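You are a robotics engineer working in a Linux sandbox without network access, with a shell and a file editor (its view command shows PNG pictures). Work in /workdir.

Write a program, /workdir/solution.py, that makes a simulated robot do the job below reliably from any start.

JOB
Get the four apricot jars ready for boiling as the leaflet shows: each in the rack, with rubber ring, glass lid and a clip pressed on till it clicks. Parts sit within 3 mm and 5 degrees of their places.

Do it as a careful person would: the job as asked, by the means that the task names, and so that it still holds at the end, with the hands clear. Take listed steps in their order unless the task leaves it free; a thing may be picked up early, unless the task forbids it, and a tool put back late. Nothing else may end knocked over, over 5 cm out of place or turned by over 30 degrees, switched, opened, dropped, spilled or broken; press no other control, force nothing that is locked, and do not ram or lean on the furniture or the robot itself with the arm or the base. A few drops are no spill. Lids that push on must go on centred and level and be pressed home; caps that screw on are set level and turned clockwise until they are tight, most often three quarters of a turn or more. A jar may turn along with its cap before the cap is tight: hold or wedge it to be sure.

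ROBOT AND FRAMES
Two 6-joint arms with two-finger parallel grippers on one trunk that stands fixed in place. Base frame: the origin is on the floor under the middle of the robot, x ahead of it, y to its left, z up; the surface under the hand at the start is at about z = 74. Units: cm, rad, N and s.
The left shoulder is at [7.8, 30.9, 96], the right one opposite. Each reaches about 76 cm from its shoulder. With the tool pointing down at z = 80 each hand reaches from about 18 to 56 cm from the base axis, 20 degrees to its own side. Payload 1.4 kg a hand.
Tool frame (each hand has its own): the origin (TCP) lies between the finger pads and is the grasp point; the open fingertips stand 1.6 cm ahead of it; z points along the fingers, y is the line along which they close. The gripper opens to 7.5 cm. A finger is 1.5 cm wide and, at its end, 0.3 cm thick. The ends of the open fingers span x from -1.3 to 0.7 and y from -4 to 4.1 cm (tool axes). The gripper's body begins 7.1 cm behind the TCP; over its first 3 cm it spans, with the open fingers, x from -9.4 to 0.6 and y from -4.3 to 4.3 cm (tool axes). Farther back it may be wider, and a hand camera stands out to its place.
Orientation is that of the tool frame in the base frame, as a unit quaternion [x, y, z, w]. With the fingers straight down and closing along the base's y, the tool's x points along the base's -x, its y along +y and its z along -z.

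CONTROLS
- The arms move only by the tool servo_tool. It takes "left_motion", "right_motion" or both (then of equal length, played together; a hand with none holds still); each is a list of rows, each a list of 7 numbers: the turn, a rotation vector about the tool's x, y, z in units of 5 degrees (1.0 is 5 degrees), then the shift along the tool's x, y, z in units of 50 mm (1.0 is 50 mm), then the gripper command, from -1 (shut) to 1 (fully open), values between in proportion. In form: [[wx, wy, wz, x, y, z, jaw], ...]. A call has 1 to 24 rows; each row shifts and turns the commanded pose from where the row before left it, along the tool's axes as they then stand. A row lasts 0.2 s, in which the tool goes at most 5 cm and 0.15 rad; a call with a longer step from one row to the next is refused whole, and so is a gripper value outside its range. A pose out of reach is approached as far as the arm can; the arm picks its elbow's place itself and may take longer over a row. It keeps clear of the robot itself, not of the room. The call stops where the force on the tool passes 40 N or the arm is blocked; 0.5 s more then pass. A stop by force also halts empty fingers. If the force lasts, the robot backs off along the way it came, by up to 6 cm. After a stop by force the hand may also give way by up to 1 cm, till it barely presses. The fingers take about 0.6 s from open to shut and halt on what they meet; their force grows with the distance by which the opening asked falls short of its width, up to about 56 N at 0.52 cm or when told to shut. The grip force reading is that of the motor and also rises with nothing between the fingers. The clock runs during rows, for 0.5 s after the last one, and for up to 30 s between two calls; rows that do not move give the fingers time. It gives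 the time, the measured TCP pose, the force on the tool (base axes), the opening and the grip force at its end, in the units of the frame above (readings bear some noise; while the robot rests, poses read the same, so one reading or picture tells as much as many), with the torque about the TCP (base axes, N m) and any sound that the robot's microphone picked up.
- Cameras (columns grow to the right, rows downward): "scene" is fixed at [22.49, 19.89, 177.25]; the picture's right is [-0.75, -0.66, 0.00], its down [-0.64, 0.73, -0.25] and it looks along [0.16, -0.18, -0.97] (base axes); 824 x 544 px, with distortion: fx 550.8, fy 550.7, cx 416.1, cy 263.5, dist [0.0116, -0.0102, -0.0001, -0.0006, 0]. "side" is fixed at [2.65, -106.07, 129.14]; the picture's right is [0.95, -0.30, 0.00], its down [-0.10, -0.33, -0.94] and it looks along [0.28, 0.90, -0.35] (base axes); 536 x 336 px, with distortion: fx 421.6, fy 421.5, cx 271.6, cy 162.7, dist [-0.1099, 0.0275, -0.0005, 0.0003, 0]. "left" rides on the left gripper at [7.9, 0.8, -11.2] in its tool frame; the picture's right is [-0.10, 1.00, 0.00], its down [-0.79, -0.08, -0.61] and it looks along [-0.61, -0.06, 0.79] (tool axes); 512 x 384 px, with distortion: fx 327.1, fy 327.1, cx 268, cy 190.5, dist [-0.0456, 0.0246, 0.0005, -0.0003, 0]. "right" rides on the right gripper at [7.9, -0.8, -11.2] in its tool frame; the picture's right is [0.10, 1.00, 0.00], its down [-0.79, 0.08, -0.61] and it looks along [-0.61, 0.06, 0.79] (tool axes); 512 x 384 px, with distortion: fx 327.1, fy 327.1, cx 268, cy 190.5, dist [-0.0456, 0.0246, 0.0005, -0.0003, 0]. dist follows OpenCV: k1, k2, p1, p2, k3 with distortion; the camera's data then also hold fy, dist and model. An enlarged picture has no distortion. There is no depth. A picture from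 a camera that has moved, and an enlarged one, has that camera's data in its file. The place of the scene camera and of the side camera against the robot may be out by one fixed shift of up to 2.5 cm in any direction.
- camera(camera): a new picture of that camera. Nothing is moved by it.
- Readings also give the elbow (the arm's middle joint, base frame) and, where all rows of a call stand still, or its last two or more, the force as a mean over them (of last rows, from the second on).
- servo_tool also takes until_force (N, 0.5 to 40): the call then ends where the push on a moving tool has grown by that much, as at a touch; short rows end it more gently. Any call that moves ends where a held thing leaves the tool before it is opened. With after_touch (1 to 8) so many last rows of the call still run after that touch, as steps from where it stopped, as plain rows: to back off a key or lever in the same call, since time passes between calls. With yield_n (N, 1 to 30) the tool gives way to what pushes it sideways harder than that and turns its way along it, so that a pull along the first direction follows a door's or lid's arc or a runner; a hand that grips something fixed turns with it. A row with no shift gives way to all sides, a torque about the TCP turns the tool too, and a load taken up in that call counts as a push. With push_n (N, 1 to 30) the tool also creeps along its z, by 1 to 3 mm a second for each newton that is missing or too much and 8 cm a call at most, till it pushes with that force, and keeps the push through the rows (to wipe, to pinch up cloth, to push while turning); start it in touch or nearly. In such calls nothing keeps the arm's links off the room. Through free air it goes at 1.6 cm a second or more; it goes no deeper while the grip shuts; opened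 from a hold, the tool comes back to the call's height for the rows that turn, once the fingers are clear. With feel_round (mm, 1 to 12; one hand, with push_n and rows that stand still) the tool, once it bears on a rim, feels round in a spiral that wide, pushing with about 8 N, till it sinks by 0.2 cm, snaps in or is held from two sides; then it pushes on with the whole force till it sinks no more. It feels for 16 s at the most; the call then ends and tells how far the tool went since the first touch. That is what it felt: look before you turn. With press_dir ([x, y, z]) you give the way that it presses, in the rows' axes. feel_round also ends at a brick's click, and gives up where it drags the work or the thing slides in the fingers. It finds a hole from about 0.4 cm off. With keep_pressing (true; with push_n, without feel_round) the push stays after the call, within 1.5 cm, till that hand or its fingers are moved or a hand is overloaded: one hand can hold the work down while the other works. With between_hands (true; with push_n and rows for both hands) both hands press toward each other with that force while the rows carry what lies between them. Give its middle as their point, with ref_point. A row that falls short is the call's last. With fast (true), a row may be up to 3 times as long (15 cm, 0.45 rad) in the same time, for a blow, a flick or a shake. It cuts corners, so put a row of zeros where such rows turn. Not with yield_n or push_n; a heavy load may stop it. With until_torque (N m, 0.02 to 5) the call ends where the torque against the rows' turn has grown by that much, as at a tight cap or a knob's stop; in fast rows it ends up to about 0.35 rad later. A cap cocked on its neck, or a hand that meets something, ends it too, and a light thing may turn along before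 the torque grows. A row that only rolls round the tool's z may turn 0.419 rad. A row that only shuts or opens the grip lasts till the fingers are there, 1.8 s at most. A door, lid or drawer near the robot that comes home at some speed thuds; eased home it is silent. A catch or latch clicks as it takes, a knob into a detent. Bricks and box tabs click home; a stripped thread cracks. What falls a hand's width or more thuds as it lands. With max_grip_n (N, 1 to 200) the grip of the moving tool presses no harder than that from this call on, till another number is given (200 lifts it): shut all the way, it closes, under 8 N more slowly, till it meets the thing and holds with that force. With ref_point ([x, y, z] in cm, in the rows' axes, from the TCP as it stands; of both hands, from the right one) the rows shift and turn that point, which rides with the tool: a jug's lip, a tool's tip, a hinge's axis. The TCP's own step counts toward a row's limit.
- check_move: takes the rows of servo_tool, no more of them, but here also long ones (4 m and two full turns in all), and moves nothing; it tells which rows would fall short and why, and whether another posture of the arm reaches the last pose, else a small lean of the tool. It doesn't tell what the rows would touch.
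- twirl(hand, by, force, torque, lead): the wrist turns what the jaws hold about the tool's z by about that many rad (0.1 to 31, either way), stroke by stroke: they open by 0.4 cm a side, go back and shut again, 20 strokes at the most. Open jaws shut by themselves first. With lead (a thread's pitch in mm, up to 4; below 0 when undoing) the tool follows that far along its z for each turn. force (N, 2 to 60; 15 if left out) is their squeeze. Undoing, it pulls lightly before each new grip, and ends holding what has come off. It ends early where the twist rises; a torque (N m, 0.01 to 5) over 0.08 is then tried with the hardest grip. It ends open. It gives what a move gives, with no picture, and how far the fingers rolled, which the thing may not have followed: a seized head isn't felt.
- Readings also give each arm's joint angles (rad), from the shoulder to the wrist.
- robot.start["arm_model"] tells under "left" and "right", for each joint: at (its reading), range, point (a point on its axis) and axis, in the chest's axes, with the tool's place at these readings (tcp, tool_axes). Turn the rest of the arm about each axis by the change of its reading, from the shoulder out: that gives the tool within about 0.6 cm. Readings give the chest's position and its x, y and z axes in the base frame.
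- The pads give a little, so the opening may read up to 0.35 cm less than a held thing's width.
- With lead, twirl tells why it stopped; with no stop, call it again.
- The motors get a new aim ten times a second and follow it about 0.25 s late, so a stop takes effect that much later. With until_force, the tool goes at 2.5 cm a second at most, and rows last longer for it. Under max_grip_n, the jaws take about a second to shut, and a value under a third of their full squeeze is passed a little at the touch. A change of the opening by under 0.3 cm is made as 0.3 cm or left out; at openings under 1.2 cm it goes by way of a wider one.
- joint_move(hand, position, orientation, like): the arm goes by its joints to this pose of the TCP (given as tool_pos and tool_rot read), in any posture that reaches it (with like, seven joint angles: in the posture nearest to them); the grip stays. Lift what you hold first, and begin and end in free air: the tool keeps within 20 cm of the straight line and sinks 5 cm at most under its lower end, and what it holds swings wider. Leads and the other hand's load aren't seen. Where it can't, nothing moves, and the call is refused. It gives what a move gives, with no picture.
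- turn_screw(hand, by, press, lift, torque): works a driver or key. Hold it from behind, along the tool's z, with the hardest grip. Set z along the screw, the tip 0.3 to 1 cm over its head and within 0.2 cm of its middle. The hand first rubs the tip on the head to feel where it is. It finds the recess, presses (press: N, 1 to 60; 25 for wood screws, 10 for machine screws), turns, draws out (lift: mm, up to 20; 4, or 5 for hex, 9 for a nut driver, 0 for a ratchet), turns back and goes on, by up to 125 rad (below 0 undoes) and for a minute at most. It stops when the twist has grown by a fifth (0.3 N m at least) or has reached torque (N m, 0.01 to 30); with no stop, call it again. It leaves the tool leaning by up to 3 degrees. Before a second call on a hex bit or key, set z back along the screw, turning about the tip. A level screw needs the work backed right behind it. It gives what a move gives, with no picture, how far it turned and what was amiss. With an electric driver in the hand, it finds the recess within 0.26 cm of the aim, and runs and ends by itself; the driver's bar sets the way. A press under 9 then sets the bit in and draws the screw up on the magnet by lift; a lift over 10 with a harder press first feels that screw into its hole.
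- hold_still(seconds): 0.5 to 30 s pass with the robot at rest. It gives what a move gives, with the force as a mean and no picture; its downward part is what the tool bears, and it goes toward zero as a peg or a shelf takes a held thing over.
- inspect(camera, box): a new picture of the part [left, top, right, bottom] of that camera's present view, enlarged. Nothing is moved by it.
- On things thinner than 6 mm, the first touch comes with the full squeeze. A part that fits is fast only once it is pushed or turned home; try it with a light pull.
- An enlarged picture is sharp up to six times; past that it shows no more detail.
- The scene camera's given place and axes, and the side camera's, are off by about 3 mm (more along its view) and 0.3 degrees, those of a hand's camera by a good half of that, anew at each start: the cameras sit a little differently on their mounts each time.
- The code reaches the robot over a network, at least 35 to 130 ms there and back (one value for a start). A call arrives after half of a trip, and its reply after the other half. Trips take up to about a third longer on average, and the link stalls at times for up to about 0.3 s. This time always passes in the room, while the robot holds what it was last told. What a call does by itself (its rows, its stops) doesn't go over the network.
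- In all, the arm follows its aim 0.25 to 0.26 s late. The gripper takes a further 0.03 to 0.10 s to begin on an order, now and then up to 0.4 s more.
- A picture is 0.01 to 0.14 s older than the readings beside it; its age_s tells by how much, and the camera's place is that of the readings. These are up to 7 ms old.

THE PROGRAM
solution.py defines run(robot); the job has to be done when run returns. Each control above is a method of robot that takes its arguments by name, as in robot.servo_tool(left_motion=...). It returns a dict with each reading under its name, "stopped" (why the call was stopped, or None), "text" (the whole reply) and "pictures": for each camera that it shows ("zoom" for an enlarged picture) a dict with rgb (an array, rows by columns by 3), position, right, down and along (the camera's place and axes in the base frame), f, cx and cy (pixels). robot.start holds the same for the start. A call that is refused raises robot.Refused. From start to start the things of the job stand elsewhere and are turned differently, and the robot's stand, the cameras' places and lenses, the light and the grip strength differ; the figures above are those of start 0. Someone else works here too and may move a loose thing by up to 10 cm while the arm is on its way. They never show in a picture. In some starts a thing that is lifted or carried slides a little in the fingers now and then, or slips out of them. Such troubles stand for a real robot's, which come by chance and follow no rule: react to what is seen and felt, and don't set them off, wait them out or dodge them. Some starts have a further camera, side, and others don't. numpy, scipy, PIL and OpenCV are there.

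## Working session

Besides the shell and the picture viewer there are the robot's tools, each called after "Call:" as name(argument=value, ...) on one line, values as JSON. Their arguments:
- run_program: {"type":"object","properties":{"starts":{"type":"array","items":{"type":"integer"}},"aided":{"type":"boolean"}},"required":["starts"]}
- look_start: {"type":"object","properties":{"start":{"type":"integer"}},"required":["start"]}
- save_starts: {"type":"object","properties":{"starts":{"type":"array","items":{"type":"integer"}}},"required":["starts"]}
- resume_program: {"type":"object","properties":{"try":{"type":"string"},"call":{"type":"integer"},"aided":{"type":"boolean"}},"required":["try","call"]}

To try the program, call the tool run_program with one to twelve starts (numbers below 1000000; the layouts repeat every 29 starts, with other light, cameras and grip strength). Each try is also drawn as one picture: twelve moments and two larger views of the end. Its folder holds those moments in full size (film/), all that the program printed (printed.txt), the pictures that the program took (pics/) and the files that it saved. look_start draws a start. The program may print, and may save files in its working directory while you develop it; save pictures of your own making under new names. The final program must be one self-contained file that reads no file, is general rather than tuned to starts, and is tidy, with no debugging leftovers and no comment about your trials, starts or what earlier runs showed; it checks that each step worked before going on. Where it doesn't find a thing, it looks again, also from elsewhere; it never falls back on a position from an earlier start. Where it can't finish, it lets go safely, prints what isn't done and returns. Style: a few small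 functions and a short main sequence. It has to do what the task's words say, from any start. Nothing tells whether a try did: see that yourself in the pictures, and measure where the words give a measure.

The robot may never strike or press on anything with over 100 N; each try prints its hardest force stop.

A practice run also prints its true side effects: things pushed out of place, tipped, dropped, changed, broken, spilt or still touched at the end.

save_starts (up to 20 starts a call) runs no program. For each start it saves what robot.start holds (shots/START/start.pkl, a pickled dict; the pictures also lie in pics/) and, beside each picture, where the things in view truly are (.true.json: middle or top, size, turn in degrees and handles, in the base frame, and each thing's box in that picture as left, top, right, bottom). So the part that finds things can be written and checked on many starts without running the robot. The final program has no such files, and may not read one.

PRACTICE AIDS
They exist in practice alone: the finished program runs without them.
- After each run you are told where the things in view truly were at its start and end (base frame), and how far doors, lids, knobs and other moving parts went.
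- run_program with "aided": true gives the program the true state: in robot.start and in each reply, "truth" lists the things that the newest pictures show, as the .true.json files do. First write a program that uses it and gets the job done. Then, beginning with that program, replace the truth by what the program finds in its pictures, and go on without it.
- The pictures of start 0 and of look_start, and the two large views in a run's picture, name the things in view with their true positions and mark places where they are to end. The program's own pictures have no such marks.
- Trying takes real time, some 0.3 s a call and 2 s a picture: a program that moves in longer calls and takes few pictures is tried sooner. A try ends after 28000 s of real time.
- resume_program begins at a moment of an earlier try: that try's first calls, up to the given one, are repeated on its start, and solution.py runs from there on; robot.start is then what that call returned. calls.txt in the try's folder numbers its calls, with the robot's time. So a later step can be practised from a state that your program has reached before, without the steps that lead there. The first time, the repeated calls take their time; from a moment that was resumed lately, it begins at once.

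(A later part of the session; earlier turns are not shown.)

View /workdir/tmp/m0.png

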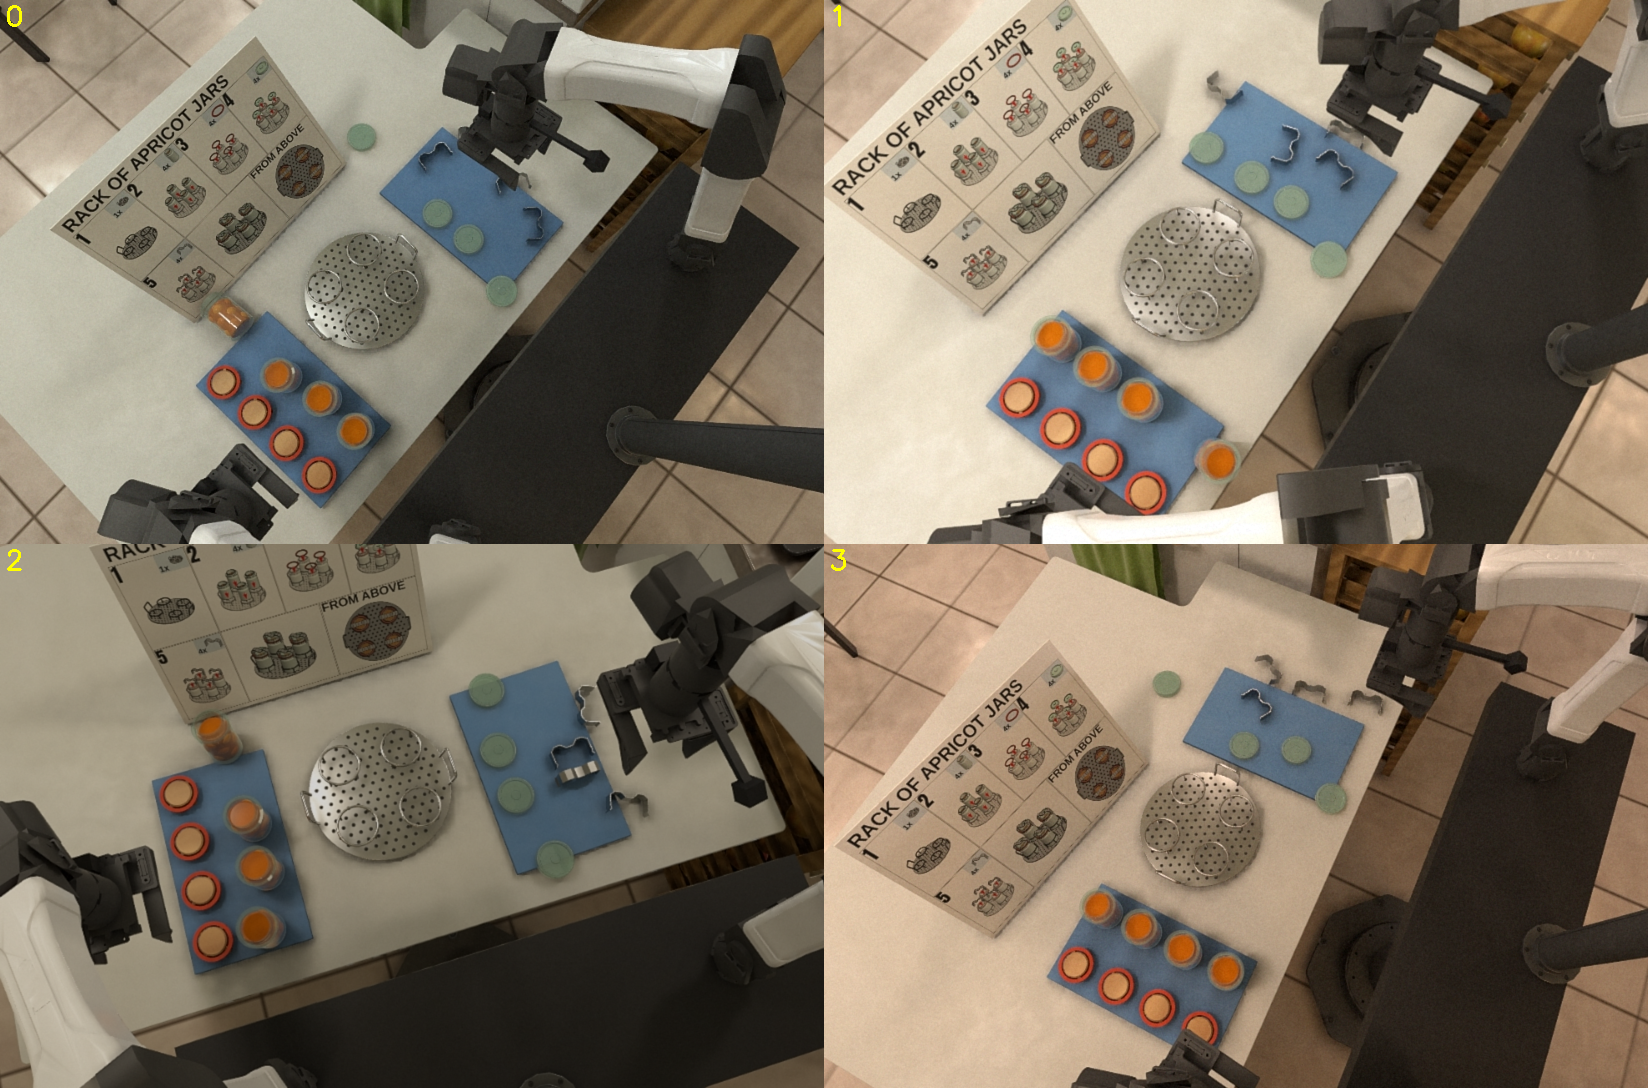

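```bash
cd /workdir; cat > dev/t1.py <<'E'
import json,glob
def truth(i):
    d={}
    for f in glob.glob(f'shots/{i}/pics/*.true.json'):
        for t in json.load(open(f))['things']:
            d[(t['name'],tuple(t['centre']))]=t
    return [d[k] for k in sorted(d)]
if __name__=='__main__':
  for i in range(32):
    print('--',i)
    T=truth(i)
    for n in ['boiling rack','apricot jar','rubber ring','glass lid','spring clip']:
        L=[t for t in T if t['name']==n]
        if n=='rubber ring': print('  ring',len(L),L[0]['centre'],L[-1]['centre'],L[0]['size']); continue
        print(' ',n.split()[1],L[0]['size'] if i<2 or n=='boiling rack' else '',' '.join('(%.0f,%.0f,%.1f y%.0f t%.0f)'%(*t['centre'],t['yaw'],t['tilt']) for t in L))
    print('  other',set(t['name'] for t in T)-set(['boiling rack','apricot jar','rubber ring','glass lid','spring clip']), set(tuple(t['size']) for t in T)) if i in (5,17) else None
E
python3 dev/t1.py
```

```text
-- 0
  rack [23.9, 22.4, 4.9] (45,10,76.4 y-94 t0)
  jar [5.8, 5.8, 8.4] (29,29,79.0 y-90 t0) (37,29,79.0 y-90 t0) (45,31,79.0 y167 t0) (60,30,76.8 y-85 t89)
  ring 4 [28.7, 38.5, 75.9] [52.1, 38.5, 75.9] [5.8, 5.8, 0.3]
  lid [5.8, 5.8, 1.2] (26,-7,75.1 y-57 t11) (37,-10,75.4 y-90 t0) (44,-10,75.4 y-90 t0) (67,-13,74.6 y-11 t0)
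  clip [6.7, 1.6, 3.2] (29,-21,75.6 y-46 t90) (37,-25,75.6 y56 t90) (50,-28,75.4 y46 t117)
-- 1
  rack [23.9, 22.4, 4.9] (48,18,76.4 y-88 t0)
  jar [5.8, 5.8, 8.4] (28,39,78.7 y109 t13) (42,39,79.0 y-90 t0) (49,39,79.0 y-90 t0) (57,39,79.0 y-90 t0)
  ring 4 [33.8, 48.5, 75.9] [57.2, 48.5, 75.9] [5.8, 5.8, 0.3]
  lid [5.8, 5.8, 1.2] (31,4,75.1 y92 t11) (42,-1,75.4 y-90 t0) (49,-1,75.4 y-90 t0) (59,-1,75.4 y-84 t0)
  clip [6.7, 1.6, 3.2] (39,-10,75.6 y-18 t90) (41,-16,75.3 y19 t98) (63,-12,75.3 y167 t92)
-- 2
  rack [23.9, 22.4, 4.9] (44,8,76.4 y-89 t0)
  jar  (28,30,79.0 y-171 t0) (37,28,79.0 y-90 t0) (45,29,79.0 y-90 t0) (59,30,78.6 y9 t11)
  ring 4 [29.0, 38.3, 75.9] [52.4, 38.4, 75.9] [5.8, 5.8, 0.3]
  lid  (26,-14,75.4 y-160 t0) (37,-12,75.4 y-88 t0) (45,-11,75.4 y-88 t0) (55,-13,75.4 y-170 t0)
  clip  (31,-28,75.4 y69 t94) (38,-22,76.4 y-88 t0) (48,-28,75.3 y164 t79)
-- 3
  rack [23.9, 22.4, 4.9] (55,2,76.4 y-90 t0)
  jar  (39,24,79.0 y-90 t0) (47,24,79.0 y-90 t0) (54,24,79.0 y-90 t0) (62,24,79.0 y-90 t0)
  ring 4 [38.8, 33.5, 75.9] [62.2, 33.5, 75.9] [5.8, 5.8, 0.3]
  lid  (35,-13,75.2 y155 t11) (45,-19,75.4 y-2 t0) (55,-16,75.4 y-90 t0) (75,-22,74.6 y175 t0)
  clip  (37,-36,74.8 y8 t90) (48,-33,75.2 y10 t106) (56,-25,75.6 y-28 t90)
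-- 4
  rack [23.9, 22.4, 4.9] (45,19,76.4 y-10 t0)
  jar  (29,39,79.0 y-90 t0) (37,39,79.0 y-90 t0) (44,39,79.0 y-90 t0) (61,51,78.2 y177 t0)
  ring 4 [28.8, 48.5, 75.9] [52.2, 48.5, 75.9] [5.8, 5.8, 0.3]
  lid  (29,-0,75.4 y-90 t0) (37,-0,75.4 y-90 t0) (44,-0,75.4 y-90 t0) (59,-1,74.6 y-19 t0)
  clip  (26,-10,75.6 y52 t90) (48,-11,75.6 y-58 t90) (49,-18,75.3 y35 t108)
-- 5
  rack [23.9, 22.4, 4.9] (46,9,76.4 y-14 t0)
  jar  (34,29,79.0 y-90 t0) (42,29,79.0 y-90 t0) (49,29,79.0 y-90 t0) (58,31,79.0 y99 t0)
  ring 4 [33.8, 38.5, 75.9] [57.2, 38.5, 75.9] [5.8, 5.8, 0.3]
  lid  (30,-13,75.4 y-131 t0) (42,-10,75.4 y-90 t0) (49,-10,75.4 y-90 t0) (68,-18,74.6 y-49 t0)
  clip  (32,-23,75.6 y1 t90) (36,-31,74.8 y88 t90) (40,-24,75.6 y-173 t90)
  other set() {(5.8, 5.8, 1.2), (6.7, 1.6, 3.2), (23.9, 22.4, 4.9), (5.8, 5.8, 0.3), (5.8, 5.8, 8.4)}
-- 6
  rack [23.9, 22.4, 4.9] (46,14,76.4 y-84 t0)
  jar  (27,36,79.0 y-94 t0) (35,35,79.0 y-94 t0) (43,35,79.0 y-94 t0) (61,46,78.2 y91 t0)
  ring 4 [28.1, 45.5, 75.9] [51.4, 43.9, 75.9] [5.8, 5.8, 0.3]
  lid  (27,-3,75.4 y149 t0) (37,-6,75.4 y-90 t0) (46,-6,75.4 y164 t0) (61,-11,74.6 y-12 t0)
  clip  (26,-15,75.6 y44 t90) (36,-14,75.6 y-142 t90) (37,-22,75.5 y-16 t119)
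-- 7
  rack [23.9, 22.4, 4.9] (51,17,76.4 y-90 t0)
  jar  (34,39,79.0 y-90 t0) (42,39,79.0 y-90 t0) (49,39,79.0 y-90 t0) (63,40,78.7 y-15 t15)
  ring 4 [33.8, 48.5, 75.9] [57.2, 48.5, 75.9] [5.8, 5.8, 0.3]
  lid  (34,-0,75.4 y-90 t0) (42,-0,75.4 y-90 t0) (49,-0,75.4 y-90 t0) (58,-4,75.4 y5 t0)
  clip  (36,-20,74.8 y-70 t90) (40,-28,74.8 y-8 t90) (48,-9,75.6 y-2 t90)
-- 8
  rack [23.9, 22.4, 4.9] (52,12,76.4 y-90 t0)
  jar  (33,35,79.0 y-94 t0) (41,34,79.0 y-94 t0) (48,34,79.0 y-94 t0) (66,40,78.2 y178 t0)
  ring 4 [33.5, 44.6, 75.9] [56.9, 43.0, 75.9] [5.8, 5.8, 0.3]
  lid  (31,-3,75.3 y-156 t13) (40,-6,75.4 y-89 t0) (48,-6,75.4 y-89 t0) (67,-12,74.6 y104 t0)
  clip  (37,-14,75.6 y121 t90) (41,-22,75.5 y-118 t85) (44,-14,75.6 y150 t90)
-- 9
  rack [23.9, 22.4, 4.9] (57,10,76.4 y-87 t0)
  jar  (39,29,79.0 y-90 t0) (47,29,79.0 y-90 t0) (54,29,79.0 y-90 t0) (71,39,78.2 y-145 t0)
  ring 4 [38.8, 38.5, 75.9] [62.2, 38.5, 75.9] [5.8, 5.8, 0.3]
  lid  (34,-8,75.1 y-92 t10) (43,-8,75.4 y114 t0) (54,-10,75.4 y-90 t0) (64,-9,75.4 y-33 t0)
  clip  (39,-31,74.8 y-61 t90) (40,-17,75.6 y-10 t90) (52,-27,75.4 y150 t80)
-- 10
  rack [23.9, 22.4, 4.9] (58,4,76.4 y-86 t0)
  jar  (39,24,79.0 y-90 t0) (47,24,79.0 y-90 t0) (54,24,79.0 y-90 t0) (64,25,79.0 y-150 t0)
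  ring 4 [38.8, 33.5, 75.9] [62.2, 33.5, 75.9] [5.8, 5.8, 0.3]
  lid  (39,-11,75.2 y-176 t13) (47,-16,75.4 y-90 t0) (55,-15,75.4 y110 t0) (69,-20,74.6 y111 t0)
  clip  (45,-28,75.6 y1 t90) (48,-35,74.8 y162 t90) (60,-24,75.6 y105 t90)
-- 11
  rack [23.9, 22.4, 4.9] (51,10,76.4 y-96 t0)
  jar  (32,30,79.0 y-167 t0) (41,29,79.0 y-90 t0) (49,29,79.0 y-90 t0) (65,34,78.2 y-174 t0)
  ring 4 [33.4, 38.5, 75.9] [56.8, 38.7, 75.9] [5.8, 5.8, 0.3]
  lid  (30,-7,75.1 y102 t11) (42,-10,75.4 y-90 t0) (49,-10,75.4 y-90 t0) (63,-10,75.0 y-64 t9)
  clip  (34,-31,74.8 y79 t90) (38,-19,75.6 y140 t90) (63,-21,75.4 y117 t112)
-- 12
  rack [23.9, 22.4, 4.9] (53,4,76.4 y-88 t0)
  jar  (34,24,79.0 y-90 t0) (42,24,79.0 y-90 t0) (49,24,79.0 y-90 t0) (63,24,78.6 y-102 t12)
  ring 4 [33.8, 33.5, 75.9] [57.2, 33.5, 75.9] [5.8, 5.8, 0.3]
  lid  (30,-13,75.2 y55 t12) (44,-17,75.4 y-179 t0) (54,-17,75.4 y-21 t0) (65,-16,74.6 y-2 t0)
  clip  (42,-41,74.8 y-107 t90) (42,-30,75.6 y-56 t98) (44,-24,75.6 y171 t90)
-- 13
  rack [23.9, 22.4, 4.9] (50,5,76.4 y91 t0)
  jar  (31,24,79.0 y105 t0) (42,24,79.0 y-90 t0) (49,24,79.0 y-90 t0) (64,24,78.6 y-107 t11)
  ring 4 [33.8, 33.5, 75.9] [57.2, 33.5, 75.9] [5.8, 5.8, 0.3]
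  lid  (34,-16,75.4 y-90 t0) (42,-16,75.4 y-90 t0) (49,-16,75.4 y-90 t0) (63,-18,75.1 y114 t10)
  clip  (28,-27,75.6 y-83 t180) (34,-36,74.8 y-28 t90) (44,-31,75.6 y-19 t109)
-- 14
  rack [23.9, 22.4, 4.9] (47,20,76.4 y-89 t0)
  jar  (28,40,79.0 y-97 t0) (36,40,79.0 y-97 t0) (43,39,79.0 y-97 t0) (54,38,79.0 y-9 t0)
  ring 4 [29.1, 50.3, 75.9] [52.3, 47.4, 75.9] [5.8, 5.8, 0.3]
  lid  (26,2,75.2 y131 t12) (37,2,75.4 y-90 t0) (45,-3,75.4 y-89 t0) (53,-0,75.4 y-89 t0)
  clip  (27,-16,75.6 y-120 t90) (35,-16,75.5 y-122 t84) (48,-14,75.6 y116 t90)
-- 15
  rack [23.9, 22.4, 4.9] (52,6,76.4 y1 t0)
  jar  (37,24,79.0 y-93 t0) (45,24,79.0 y-93 t0) (53,24,79.0 y-93 t0) (66,23,78.7 y37 t14)
  ring 4 [37.7, 34.2, 75.9] [61.1, 32.9, 75.9] [5.8, 5.8, 0.3]
  lid  (38,-13,75.4 y-2 t0) (46,-14,75.4 y94 t0) (54,-16,75.4 y-90 t0) (68,-12,75.0 y-122 t9)
  clip  (36,-23,75.6 y-134 t90) (44,-29,75.6 y-53 t90) (51,-25,75.6 y92 t90)
-- 16
  rack [23.9, 22.4, 4.9] (43,14,76.4 y-86 t0)
  jar  (29,34,79.0 y-90 t0) (37,34,79.0 y-90 t0) (44,34,79.0 y-90 t0) (52,34,79.0 y-90 t0)
  ring 4 [28.8, 43.5, 75.9] [52.2, 43.5, 75.9] [5.8, 5.8, 0.3]
  lid  (28,-6,75.4 y-89 t0) (36,-6,75.4 y-89 t0) (44,-4,75.4 y-177 t0) (54,-8,75.4 y-104 t0)
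  clip  (32,-13,75.6 y86 t90) (35,-25,74.8 y-179 t90) (46,-13,75.6 y43 t90)
-- 17
  rack [23.9, 22.4, 4.9] (52,4,76.4 y-90 t0)
  jar  (34,24,79.0 y-90 t0) (42,24,79.0 y-90 t0) (49,24,79.0 y-90 t0) (64,25,78.6 y40 t10)
  ring 4 [33.8, 33.5, 75.9] [57.2, 33.5, 75.9] [5.8, 5.8, 0.3]
  lid  (34,-12,75.4 y-97 t0) (42,-14,75.4 y-92 t0) (49,-16,75.4 y-90 t0) (59,-22,75.4 y-25 t0)
  clip  (37,-34,74.8 y-143 t90) (46,-33,75.4 y50 t115) (60,-32,74.8 y179 t90)
  other set() {(5.8, 5.8, 1.2), (6.7, 1.6, 3.2), (23.9, 22.4, 4.9), (5.8, 5.8, 0.3), (5.8, 5.8, 8.4)}
-- 18
  rack [23.9, 22.4, 4.9] (44,14,76.4 y-92 t0)
  jar  (28,34,79.0 y-92 t0) (36,36,79.0 y-11 t0) (43,34,79.0 y-92 t0) (54,35,79.0 y-153 t0)
  ring 4 [28.0, 44.3, 75.9] [51.4, 43.5, 75.9] [5.8, 5.8, 0.3]
  lid  (25,-6,75.3 y4 t15) (34,-3,75.4 y97 t0) (44,-4,75.4 y-6 t0) (59,-11,75.0 y100 t9)
  clip  (33,-22,75.4 y94 t90) (38,-18,75.6 y155 t90) (61,-21,74.8 y91 t90)
-- 19
  rack [23.9, 22.4, 4.9] (57,25,76.4 y-92 t0)
  jar  (37,45,79.0 y-114 t0) (47,44,79.0 y-90 t0) (54,44,79.0 y-90 t0) (66,46,79.0 y-91 t0)
  ring 4 [38.8, 53.5, 75.9] [62.2, 53.5, 75.9] [5.8, 5.8, 0.3]
  lid  (37,8,75.3 y65 t15) (47,4,75.4 y-90 t0) (54,4,75.4 y-90 t0) (67,1,75.2 y-90 t13)
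  clip  (47,-14,75.7 y101 t174) (47,-5,75.6 y176 t90) (55,-15,74.8 y-22 t90)
-- 20
  rack [23.9, 22.4, 4.9] (48,13,76.4 y-8 t0)
  jar  (27,36,79.0 y164 t0) (36,34,79.0 y-93 t0) (44,34,79.0 y-93 t0) (69,43,78.2 y-21 t0)
  ring 4 [28.4, 44.4, 75.9] [51.8, 43.2, 75.9] [5.8, 5.8, 0.3]
  lid  (28,-1,75.3 y-86 t14) (37,-6,75.4 y-90 t0) (44,-6,75.4 y-90 t0) (53,-13,75.4 y162 t0)
  clip  (33,-16,75.6 y-59 t90) (42,-13,75.6 y95 t90) (45,-22,75.3 y153 t81)
-- 21
  rack [23.9, 22.4, 4.9] (53,21,76.4 y-90 t0)
  jar  (36,40,79.0 y113 t0) (47,40,79.0 y-98 t0) (54,39,79.0 y-90 t0) (71,46,78.2 y76 t0)
  ring 4 [38.8, 48.5, 75.9] [62.2, 48.5, 75.9] [5.8, 5.8, 0.3]
  lid  (37,-2,75.4 y-117 t0) (47,-0,75.4 y-90 t0) (55,2,75.4 y-14 t0) (65,3,75.2 y5 t12)
  clip  (37,-15,75.6 y-81 t90) (45,-9,75.6 y-104 t90) (68,-16,75.2 y-125 t74)
-- 22
  rack [23.9, 22.4, 4.9] (41,15,76.4 y-88 t0)
  jar  (29,34,79.0 y-90 t0) (37,34,79.0 y-90 t0) (44,34,79.0 y-90 t0) (54,34,79.0 y29 t0)
  ring 4 [28.8, 43.5, 75.9] [52.2, 43.5, 75.9] [5.8, 5.8, 0.3]
  lid  (26,-10,75.4 y175 t0) (37,-6,75.4 y-90 t0) (45,-4,75.4 y-57 t0) (58,-13,75.1 y149 t11)
  clip  (27,-24,74.8 y-165 t90) (34,-24,75.2 y-73 t94) (42,-13,75.6 y-20 t90)
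-- 23
  rack [23.9, 22.4, 4.9] (40,19,76.4 y-90 t0)
  jar  (24,39,79.0 y-90 t0) (32,39,79.0 y-90 t0) (39,39,79.0 y-90 t0) (48,40,79.0 y7 t0)
  ring 4 [23.8, 48.5, 75.9] [47.2, 48.5, 75.9] [5.8, 5.8, 0.3]
  lid  (24,1,75.4 y-88 t0) (31,1,75.4 y-88 t0) (39,1,75.4 y-88 t0) (54,1,74.6 y118 t0)
  clip  (19,-7,75.4 y-132 t99) (30,-12,75.6 y162 t90) (40,-8,75.6 y-149 t90)
-- 24
  rack [23.9, 22.4, 4.9] (42,14,76.4 y173 t0)
  jar  (24,34,79.0 y-90 t0) (32,34,79.0 y-90 t0) (39,34,79.0 y-90 t0) (47,34,79.0 y-90 t0)
  ring 4 [23.8, 43.5, 75.9] [47.2, 43.5, 75.9] [5.8, 5.8, 0.3]
  lid  (24,-4,75.4 y82 t0) (32,-6,75.4 y-90 t0) (39,-6,75.4 y-90 t0) (53,-7,75.1 y114 t9)
  clip  (28,-24,74.8 y-139 t90) (35,-13,75.6 y26 t90) (42,-24,74.8 y158 t90)
-- 25
  rack [23.9, 22.4, 4.9] (51,8,76.4 y-94 t0)
  jar  (33,30,79.0 y-92 t0) (41,29,79.0 y-92 t0) (49,29,79.0 y-92 t0) (62,28,78.7 y-78 t15)
  ring 4 [33.6, 39.3, 75.9] [57.0, 38.6, 75.9] [5.8, 5.8, 0.3]
  lid  (29,-7,75.1 y-37 t10) (42,-10,75.4 y-90 t0) (49,-10,75.4 y-90 t0) (57,-10,75.4 y-90 t0)
  clip  (36,-18,75.6 y-40 t90) (36,-32,74.8 y-149 t90) (59,-25,75.7 y62 t97)
-- 26
  rack [23.9, 22.4, 4.9] (49,19,76.4 y-88 t0)
  jar  (28,40,79.0 y-94 t0) (36,40,79.0 y-94 t0) (44,39,79.0 y-94 t0) (55,39,79.0 y-7 t0)
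  ring 4 [29.0, 50.3, 75.9] [52.4, 48.6, 75.9] [5.8, 5.8, 0.3]
  lid  (28,-0,75.4 y-89 t0) (36,-0,75.4 y-89 t0) (44,0,75.4 y-89 t0) (52,0,75.4 y-89 t0)
  clip  (27,-17,75.3 y-103 t90) (47,-11,75.6 y101 t90) (57,-16,75.4 y96 t112)
-- 27
  rack [23.9, 22.4, 4.9] (39,13,76.4 y-95 t0)
  jar  (24,34,79.0 y-90 t0) (32,34,79.0 y-90 t0) (39,34,79.0 y-90 t0) (47,34,79.0 y-90 t0)
  ring 4 [23.8, 43.5, 75.9] [47.2, 43.5, 75.9] [5.8, 5.8, 0.3]
  lid  (21,-1,75.1 y-47 t10) (32,-6,75.4 y-90 t0) (39,-6,75.4 y-90 t0) (55,-6,74.6 y-171 t0)
  clip  (32,-20,75.6 y99 t90) (37,-22,75.4 y71 t93) (44,-18,75.6 y-101 t90)
-- 28
  rack [23.9, 22.4, 4.9] (44,9,76.4 y-88 t0)
  jar  (27,30,79.0 y-94 t0) (35,30,79.0 y-94 t0) (43,29,79.0 y-94 t0) (61,32,78.2 y-177 t0)
  ring 4 [27.7, 40.1, 75.9] [51.1, 38.4, 75.9] [5.8, 5.8, 0.3]
  lid  (26,-10,75.4 y-52 t0) (37,-10,75.4 y-90 t0) (44,-10,75.4 y-90 t0) (54,-9,75.4 y21 t0)
  clip  (26,-26,75.3 y-55 t109) (35,-24,75.6 y23 t90) (42,-30,74.8 y-104 t90)
-- 29
  rack [23.9, 22.4, 4.9] (45,10,76.4 y-94 t0)
  jar  (29,29,79.0 y-90 t0) (37,29,79.0 y-90 t0) (45,31,79.0 y167 t0) (60,30,76.8 y-85 t89)
  ring 4 [28.7, 38.5, 75.9] [52.1, 38.5, 75.9] [5.8, 5.8, 0.3]
  lid  (26,-7,75.1 y-57 t11) (37,-10,75.4 y-90 t0) (44,-10,75.4 y-90 t0) (67,-13,74.6 y-11 t0)
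  clip  (29,-21,75.6 y-46 t90) (37,-25,75.6 y56 t90) (50,-28,75.4 y46 t117)
-- 30
  rack [23.9, 22.4, 4.9] (48,18,76.4 y-88 t0)
  jar  (28,39,78.7 y109 t13) (42,39,79.0 y-90 t0) (49,39,79.0 y-90 t0) (57,39,79.0 y-90 t0)
  ring 4 [33.8, 48.5, 75.9] [57.2, 48.5, 75.9] [5.8, 5.8, 0.3]
  lid  (31,4,75.1 y92 t11) (42,-1,75.4 y-90 t0) (49,-1,75.4 y-90 t0) (59,-1,75.4 y-84 t0)
  clip  (39,-10,75.6 y-18 t90) (41,-16,75.3 y19 t98) (63,-12,75.3 y167 t92)
-- 31
  rack [23.9, 22.4, 4.9] (44,8,76.4 y-89 t0)
  jar  (28,30,79.0 y-171 t0) (37,28,79.0 y-90 t0) (45,29,79.0 y-90 t0) (59,30,78.6 y9 t11)
  ring 4 [29.0, 38.3, 75.9] [52.4, 38.4, 75.9] [5.8, 5.8, 0.3]
  lid  (26,-14,75.4 y-160 t0) (37,-12,75.4 y-88 t0) (45,-11,75.4 y-88 t0) (55,-13,75.4 y-170 t0)
  clip  (31,-28,75.4 y69 t94) (38,-22,76.4 y-88 t0) (48,-28,75.3 y164 t79)
```

```bash
cd /workdir; cat > solution.py <<'E'
import numpy as np, pickle
def run(robot):
    print([m for m in dir(robot) if not m.startswith('_')])
    print(robot.start.get('truth'))
    for box in [(50,30,350,330),(250,125,350,215),(195,190,285,270),(160,240,240,320),(100,150,220,270),(190,50,310,180),(300,225,430,355),(405,125,470,190),(500,195,560,255),(200,345,310,440),(190,280,270,350),(410,190,525,315)]:
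        r=robot.inspect(camera='scene',box=list(box))
        print(box,{k:(v.shape if k=='rgb' else v) for k,v in r['pictures']['zoom'].items()}, r['text'][:200])
    for box in [(200,120,340,210),(200,190,400,260)]:
        r=robot.inspect(camera='side',box=list(box))
    for box in [(180,30,270,120),(225,170,305,240),(330,50,410,130),(410,120,512,270)]:
        r=robot.inspect(camera='right',box=list(box))
    for box in [(170,10,260,100),(30,20,150,130)]:
        r=robot.inspect(camera='left',box=list(box))
    print(r)
E
```

```text
(no output)
```

Call:
run_program(starts=[0], aided=true)

```text
start 0: the program ran to its end; ended at 3 s after 20 calls; force stops 0; side effects: none; picture: runs/003_start0/film.png
truly, at the start (base frame, cm): boiling rack middle [45.1, 9.7, 76.4], turned -94.0 degrees; apricot jar middle [28.8, 28.7, 79.0], turned -90.0 degrees; rubber ring middle [28.7, 38.5, 75.9], turned -90.0 degrees; glass lid middle [25.5, -6.9, 75.1], turned -57.0 degrees; apricot jar middle [36.6, 28.7, 79.0], turned -90.0 degrees; rubber ring middle [36.5, 38.5, 75.9], turned -90.0 degrees; glass lid middle [36.6, -10.5, 75.4], turned -90.0 degrees; apricot jar middle [44.6, 30.6, 79.0], turned 167.0 degrees; rubber ring middle [44.3, 38.5, 75.9], turned -90.0 degrees; glass lid middle [44.4, -10.5, 75.4], turned -90.0 degrees; apricot jar middle [60.2, 29.8, 76.8], turned -85.0 degrees; rubber ring middle [52.1, 38.5, 75.9], turned -90.0 degrees; glass lid middle [66.7, -13.1, 74.6], turned -11.0 degrees; spring clip middle [49.9, -28.2, 75.4], turned 46.0 degrees; spring clip middle [37.4, -24.8, 75.6], turned 56.0 degrees; spring clip middle [29.2, -21.0, 75.6], turned -46.0 degrees
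truly, at the end (base frame, cm): boiling rack middle [45.1, 9.7, 76.4], turned -94.0 degrees; apricot jar middle [28.8, 28.7, 79.0], turned -90.0 degrees; rubber ring middle [28.7, 38.5, 75.9], turned -90.0 degrees; glass lid middle [25.5, -6.9, 75.1], turned -57.0 degrees; apricot jar middle [36.6, 28.7, 79.0], turned -90.0 degrees; rubber ring middle [36.5, 38.5, 75.9], turned -90.0 degrees; glass lid middle [36.6, -10.5, 75.4], turned -90.0 degrees; apricot jar middle [44.6, 30.6, 79.0], turned 167.0 degrees; rubber ring middle [44.3, 38.5, 75.9], turned -90.0 degrees; glass lid middle [44.4, -10.5, 75.4], turned -90.0 degrees; apricot jar middle [60.2, 29.8, 76.8], turned -85.0 degrees; rubber ring middle [52.1, 38.5, 75.9], turned -90.0 degrees; glass lid middle [66.7, -13.1, 74.6], turned -11.0 degrees; spring clip middle [49.9, -28.2, 75.4], turned 46.0 degrees; spring clip middle [37.4, -24.8, 75.6], turned 56.0 degrees; spring clip middle [29.2, -21.0, 75.6], turned -46.0 degrees
name': 'apricot jar', 'centre': [44.6, 30.6, 79.0], 'size': [5.8, 5.8, 8.4], 'yaw': 167.0, 'tilt': 0, 'foot_top_z': [74.8, 83.2]}, {'name': 'rubber ring', 'centre': [44.3, 38.5, 75.9], 'size': [5.8, 5.8, 0.3], 'yaw': -90.0, 'tilt': 0, 'foot_top_z': [75.8, 76.1]}, {'name': 'glass lid', 'centre': [44.4, -10.5, 75.4], 'size': [5.8, 5.8, 1.2], 'yaw': -90.0, 'tilt': 0, 'foot_top_z': [74.8, 76.0]}, {'name': 'apricot jar', 'centre': [60.2, 29.8, 76.8], 'size': [5.8, 5.8, 8.4], 'yaw': -85.0, 'tilt': 89, 'foot_top_z': [72.7, 81.0]}, {'name': 'rubber ring', 'centre': [52.1, 38.5, 75.9], 'size': [5.8, 5.8, 0.3], 'yaw': -90.0, 'tilt': 0, 'foot_top_z': [75.8, 76.1]}, {'name': 'glass lid', 'centre': [66.7, -13.1, 74.6], 'size': [5.8, 5.8, 1.2], 'yaw': -11.0, 'tilt': 0, 'foot_top_z': [74.0, 75.2]},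 {'name': 'spring clip', 'centre': [49.9, -28.2, 75.4], 'size': [6.7, 1.6, 3.2], 'yaw': 46.0, 'tilt': 117, 'foot_top_z': [74.0, 76.9]}, {'name': 'spring clip', 'centre': [37.4, -24.8, 75.6], 'size': [6.7, 1.6, 3.2], 'yaw': 56.0, 'tilt': 90, 'foot_top_z': [74.8, 76.4]}, {'name': 'spring clip', 'centre': [29.2, -21.0, 75.6], 'size': [6.7, 1.6, 3.2], 'yaw': -46.0, 'tilt': 90, 'foot_top_z': [74.8, 76.4]}], 'pictures': {'zoom': {'position': array([ 20.49,  43.68, 106.99]), 'right': array([0.0841, 0.9965, 0.0036]), 'down': array([ 0.7983, -0.0694,  0.5982]), 'along': array([ 0.5964, -0.0474, -0.8013]), 'f': 1108.6, 'cx': 869.0, 'cy': 590.6, 'age_s': 0.026, 'rgb': array([[[139, 135, 117],
        [142, 138, 120],
        [142, 138, 120],
        ...,
        [ 61,  80,  94],
        [ 64,  81,  95],
        [ 62,  81,  93]],

       [[141, 136, 118],
        [142, 137, 120],
        [142, 138, 120],
        ...,
        [ 63,  81,  95],
        [ 65,  83,  96],
        [ 63,  82,  95]],

       [[140, 136, 119],
        [142, 137, 120],
        [142, 138, 121],
        ...,
        [ 64,  82,  96],
        [ 66,  84,  98],
        [ 64,  82,  96]],

       ...,

       [[ 70,  66,  52],
        [ 71,  66,  52],
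        [ 72,  68,  53],
        ...,
        [ 59,  73,  85],
        [ 58,  73,  85],
        [ 59,  74,  87]],

       [[131, 127, 113],
        [101,  97,  82],
        [ 84,  80,  64],
        ...,
        [ 58,  73,  84],
        [ 59,  73,  86],
        [ 59,  74,  86]],

       [[229, 226, 212],
        [202, 199, 184],
        [160, 156, 140],
        ...,
        [ 57,  71,  83],
        [ 57,  72,  84],
        [ 58,  72,  85]]], shape=(384, 512, 3), dtype=uint8)}}}
```

```bash
cd /workdir; ls runs/003_start0 runs/003_start0/pics | grep -v json | tr '\n' ' '; cat runs/003_start0/calls.txt | cut -c1-150| head -8; head -c 600 runs/003_start0/printed.txt; grep -a "^(" runs/003_start0/printed.txt | cut -c1-20,200-420 | head -4
cat > dev/mont.py <<'E'
import sys, cv2, numpy as np
def mont(files,out,cols=3,w=None,label=True):
    ims=[cv2.imread(f) if isinstance(f,str) else f for f in files]
    if w: ims=[cv2.resize(i,(w,int(i.shape[0]*w/i.shape[1])),interpolation=cv2.INTER_AREA) for i in ims]
    H=max(i.shape[0] for i in ims);W=max(i.shape[1] for i in ims)
    rows=(len(ims)+cols-1)//cols
    M=np.zeros((rows*H,cols*W,3),np.uint8)
    for k,i in enumerate(ims):
        i=i.copy()
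        if label and isinstance(files[k],str): cv2.putText(i,files[k].split('/')[-1][:-4],(3,14),0,0.5,(0,255,255),1)
        M[k//cols*H:k//cols*H+i.shape[0],k%cols*W:k%cols*W+i.shape[1]]=i
    cv2.imwrite(out,M)
if __name__=='__main__':
    mont(sys.argv[4:],sys.argv[1],int(sys.argv[2]),int(sys.argv[3]) or None)
E
python3 dev/mont.py tmp/a.png 2 0 $(ls runs/003_start0/pics/*zoom*.png | sed -n '1,6p')
```

```text
runs/003_start0: calls.txt film film.png pics printed.txt solution.py  runs/003_start0/pics: 000_left.png 000_right.png 000_scene.png 000_side.png 001_zoom.png 002_zoom.png 003_zoom.png 004_zoom.png 005_zoom.png 006_zoom.png 007_zoom.png 008_zoom.png 009_zoom.png 010_zoom.png 011_zoom.png 012_zoom.png 013_zoom.png 014_zoom.png 015_zoom.png 016_zoom.png 017_zoom.png 018_zoom.png 019_zoom.png 020_zoom.png 1 0.1 s inspect
2 0.2 s inspect
3 0.4 s inspect
4 0.5 s inspect
5 0.7 s inspect
6 0.8 s inspect
7 0.9 s inspect
8 1.1 s inspect
['Refused', 'start']
[{'name': 'boiling rack', 'centre': [45.1, 9.7, 76.4], 'size': [23.9, 22.4, 4.9], 'yaw': -94.0, 'tilt': 0, 'foot_top_z': [74.0, 78.9]}, {'name': 'apricot jar', 'centre': [28.8, 28.7, 79.0], 'size': [5.8, 5.8, 8.4], 'yaw': -90.0, 'tilt': 0, 'foot_top_z': [74.8, 83.2]}, {'name': 'rubber ring', 'centre': [28.7, 38.5, 75.9], 'size': [5.8, 5.8, 0.3], 'yaw': -90.0, 'tilt': 0, 'foot_top_z': [75.8, 76.1]}, {'name': 'glass lid', 'centre': [25.5, -6.9, 75.1], 'size': [5.8, 5.8, 1.2], 'yaw': -57.0, 'tilt': 11, 'foot_top_z': [73.9, 76.4]}, {'name': 'apricot jar', 'centre': [36.6, 28.7(50, 30, 350, 330) {'f': 998.3, 'cx': 778.1, 'cy': 422.4, 'age_s': 0.066, 'rgb': (543, 824, 3)} 1.81 times; it has an f, cx and cy of its own
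(250, 125, 350, 215), 'f': 3324.5, 'cx': 1111.6, 'cy': 835.2, 'age_s': 0.062, 'rgb': (543, 824, 3)} 6.04 times; it has an f, cx and cy of its own
(195, 190, 285, 270), 'f': 3743.5, 'cx': 1606.4, 'cy': 498.8, 'age_s': 0.068, 'rgb': (543, 824, 3)} 6.80 times; it has an f, cx and cy of its own
(160, 240, 240, 320), 'f': 3743.5, 'cx': 1877.3, 'cy': 159.3, 'age_s': 0.074, 'rgb': (543, 824, 3)} 6.80 times; it has an f, cx and cy of its own
```

View /workdir/tmp/a.png

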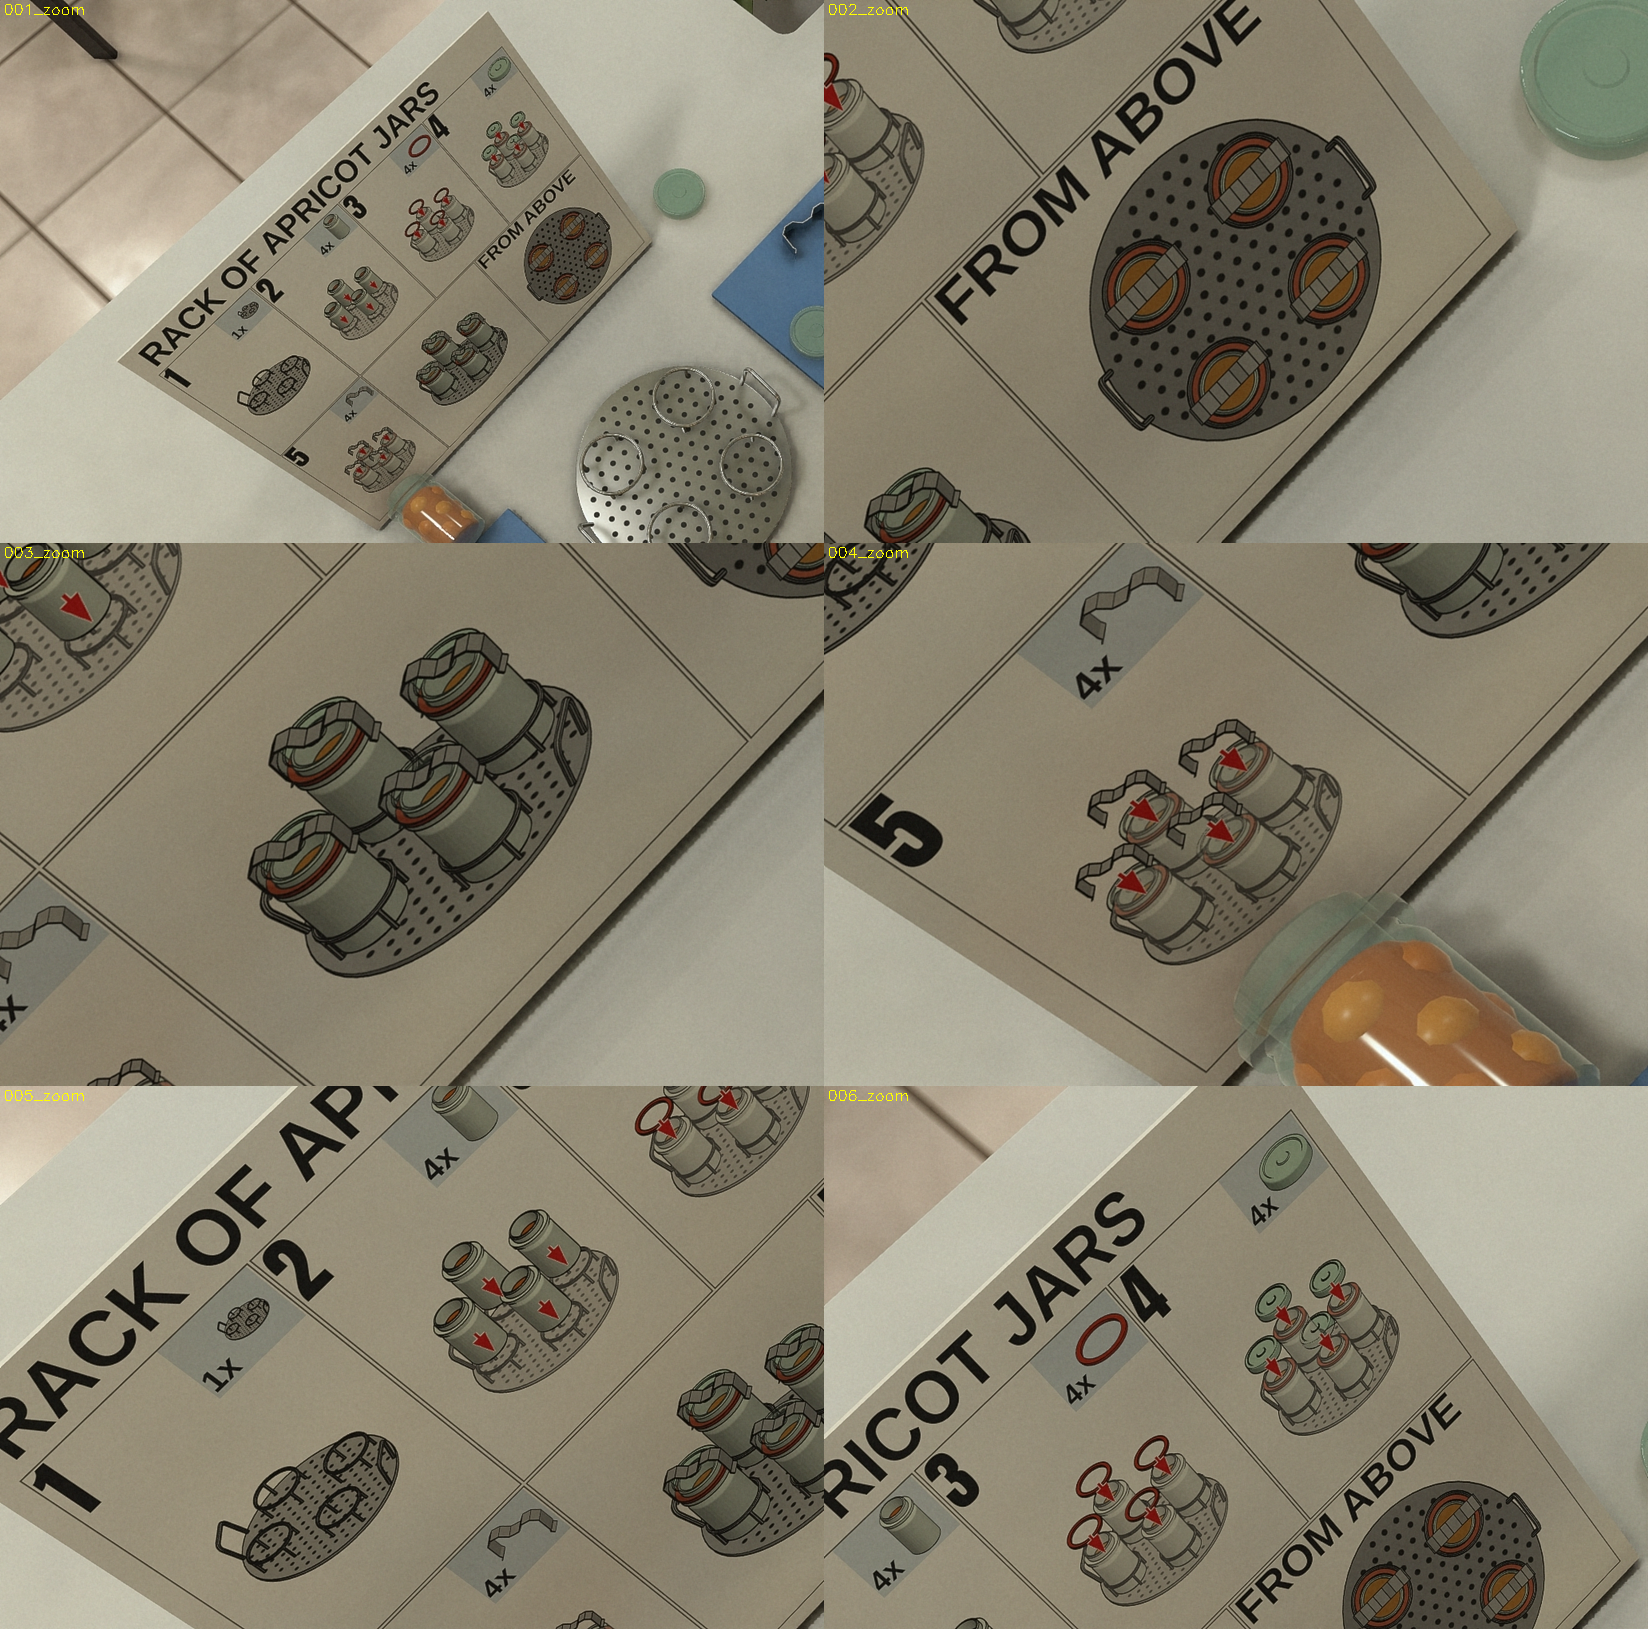

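```bash
cd /workdir; python3 dev/mont.py tmp/a.png 2 0 $(ls runs/003_start0/pics/*zoom*.png | sed -n '7,12p');python3 dev/mont.py tmp/b.png 3 0 $(ls runs/003_start0/pics/*zoom*.png | sed -n '13,20p')
```

```text
(no output)
```

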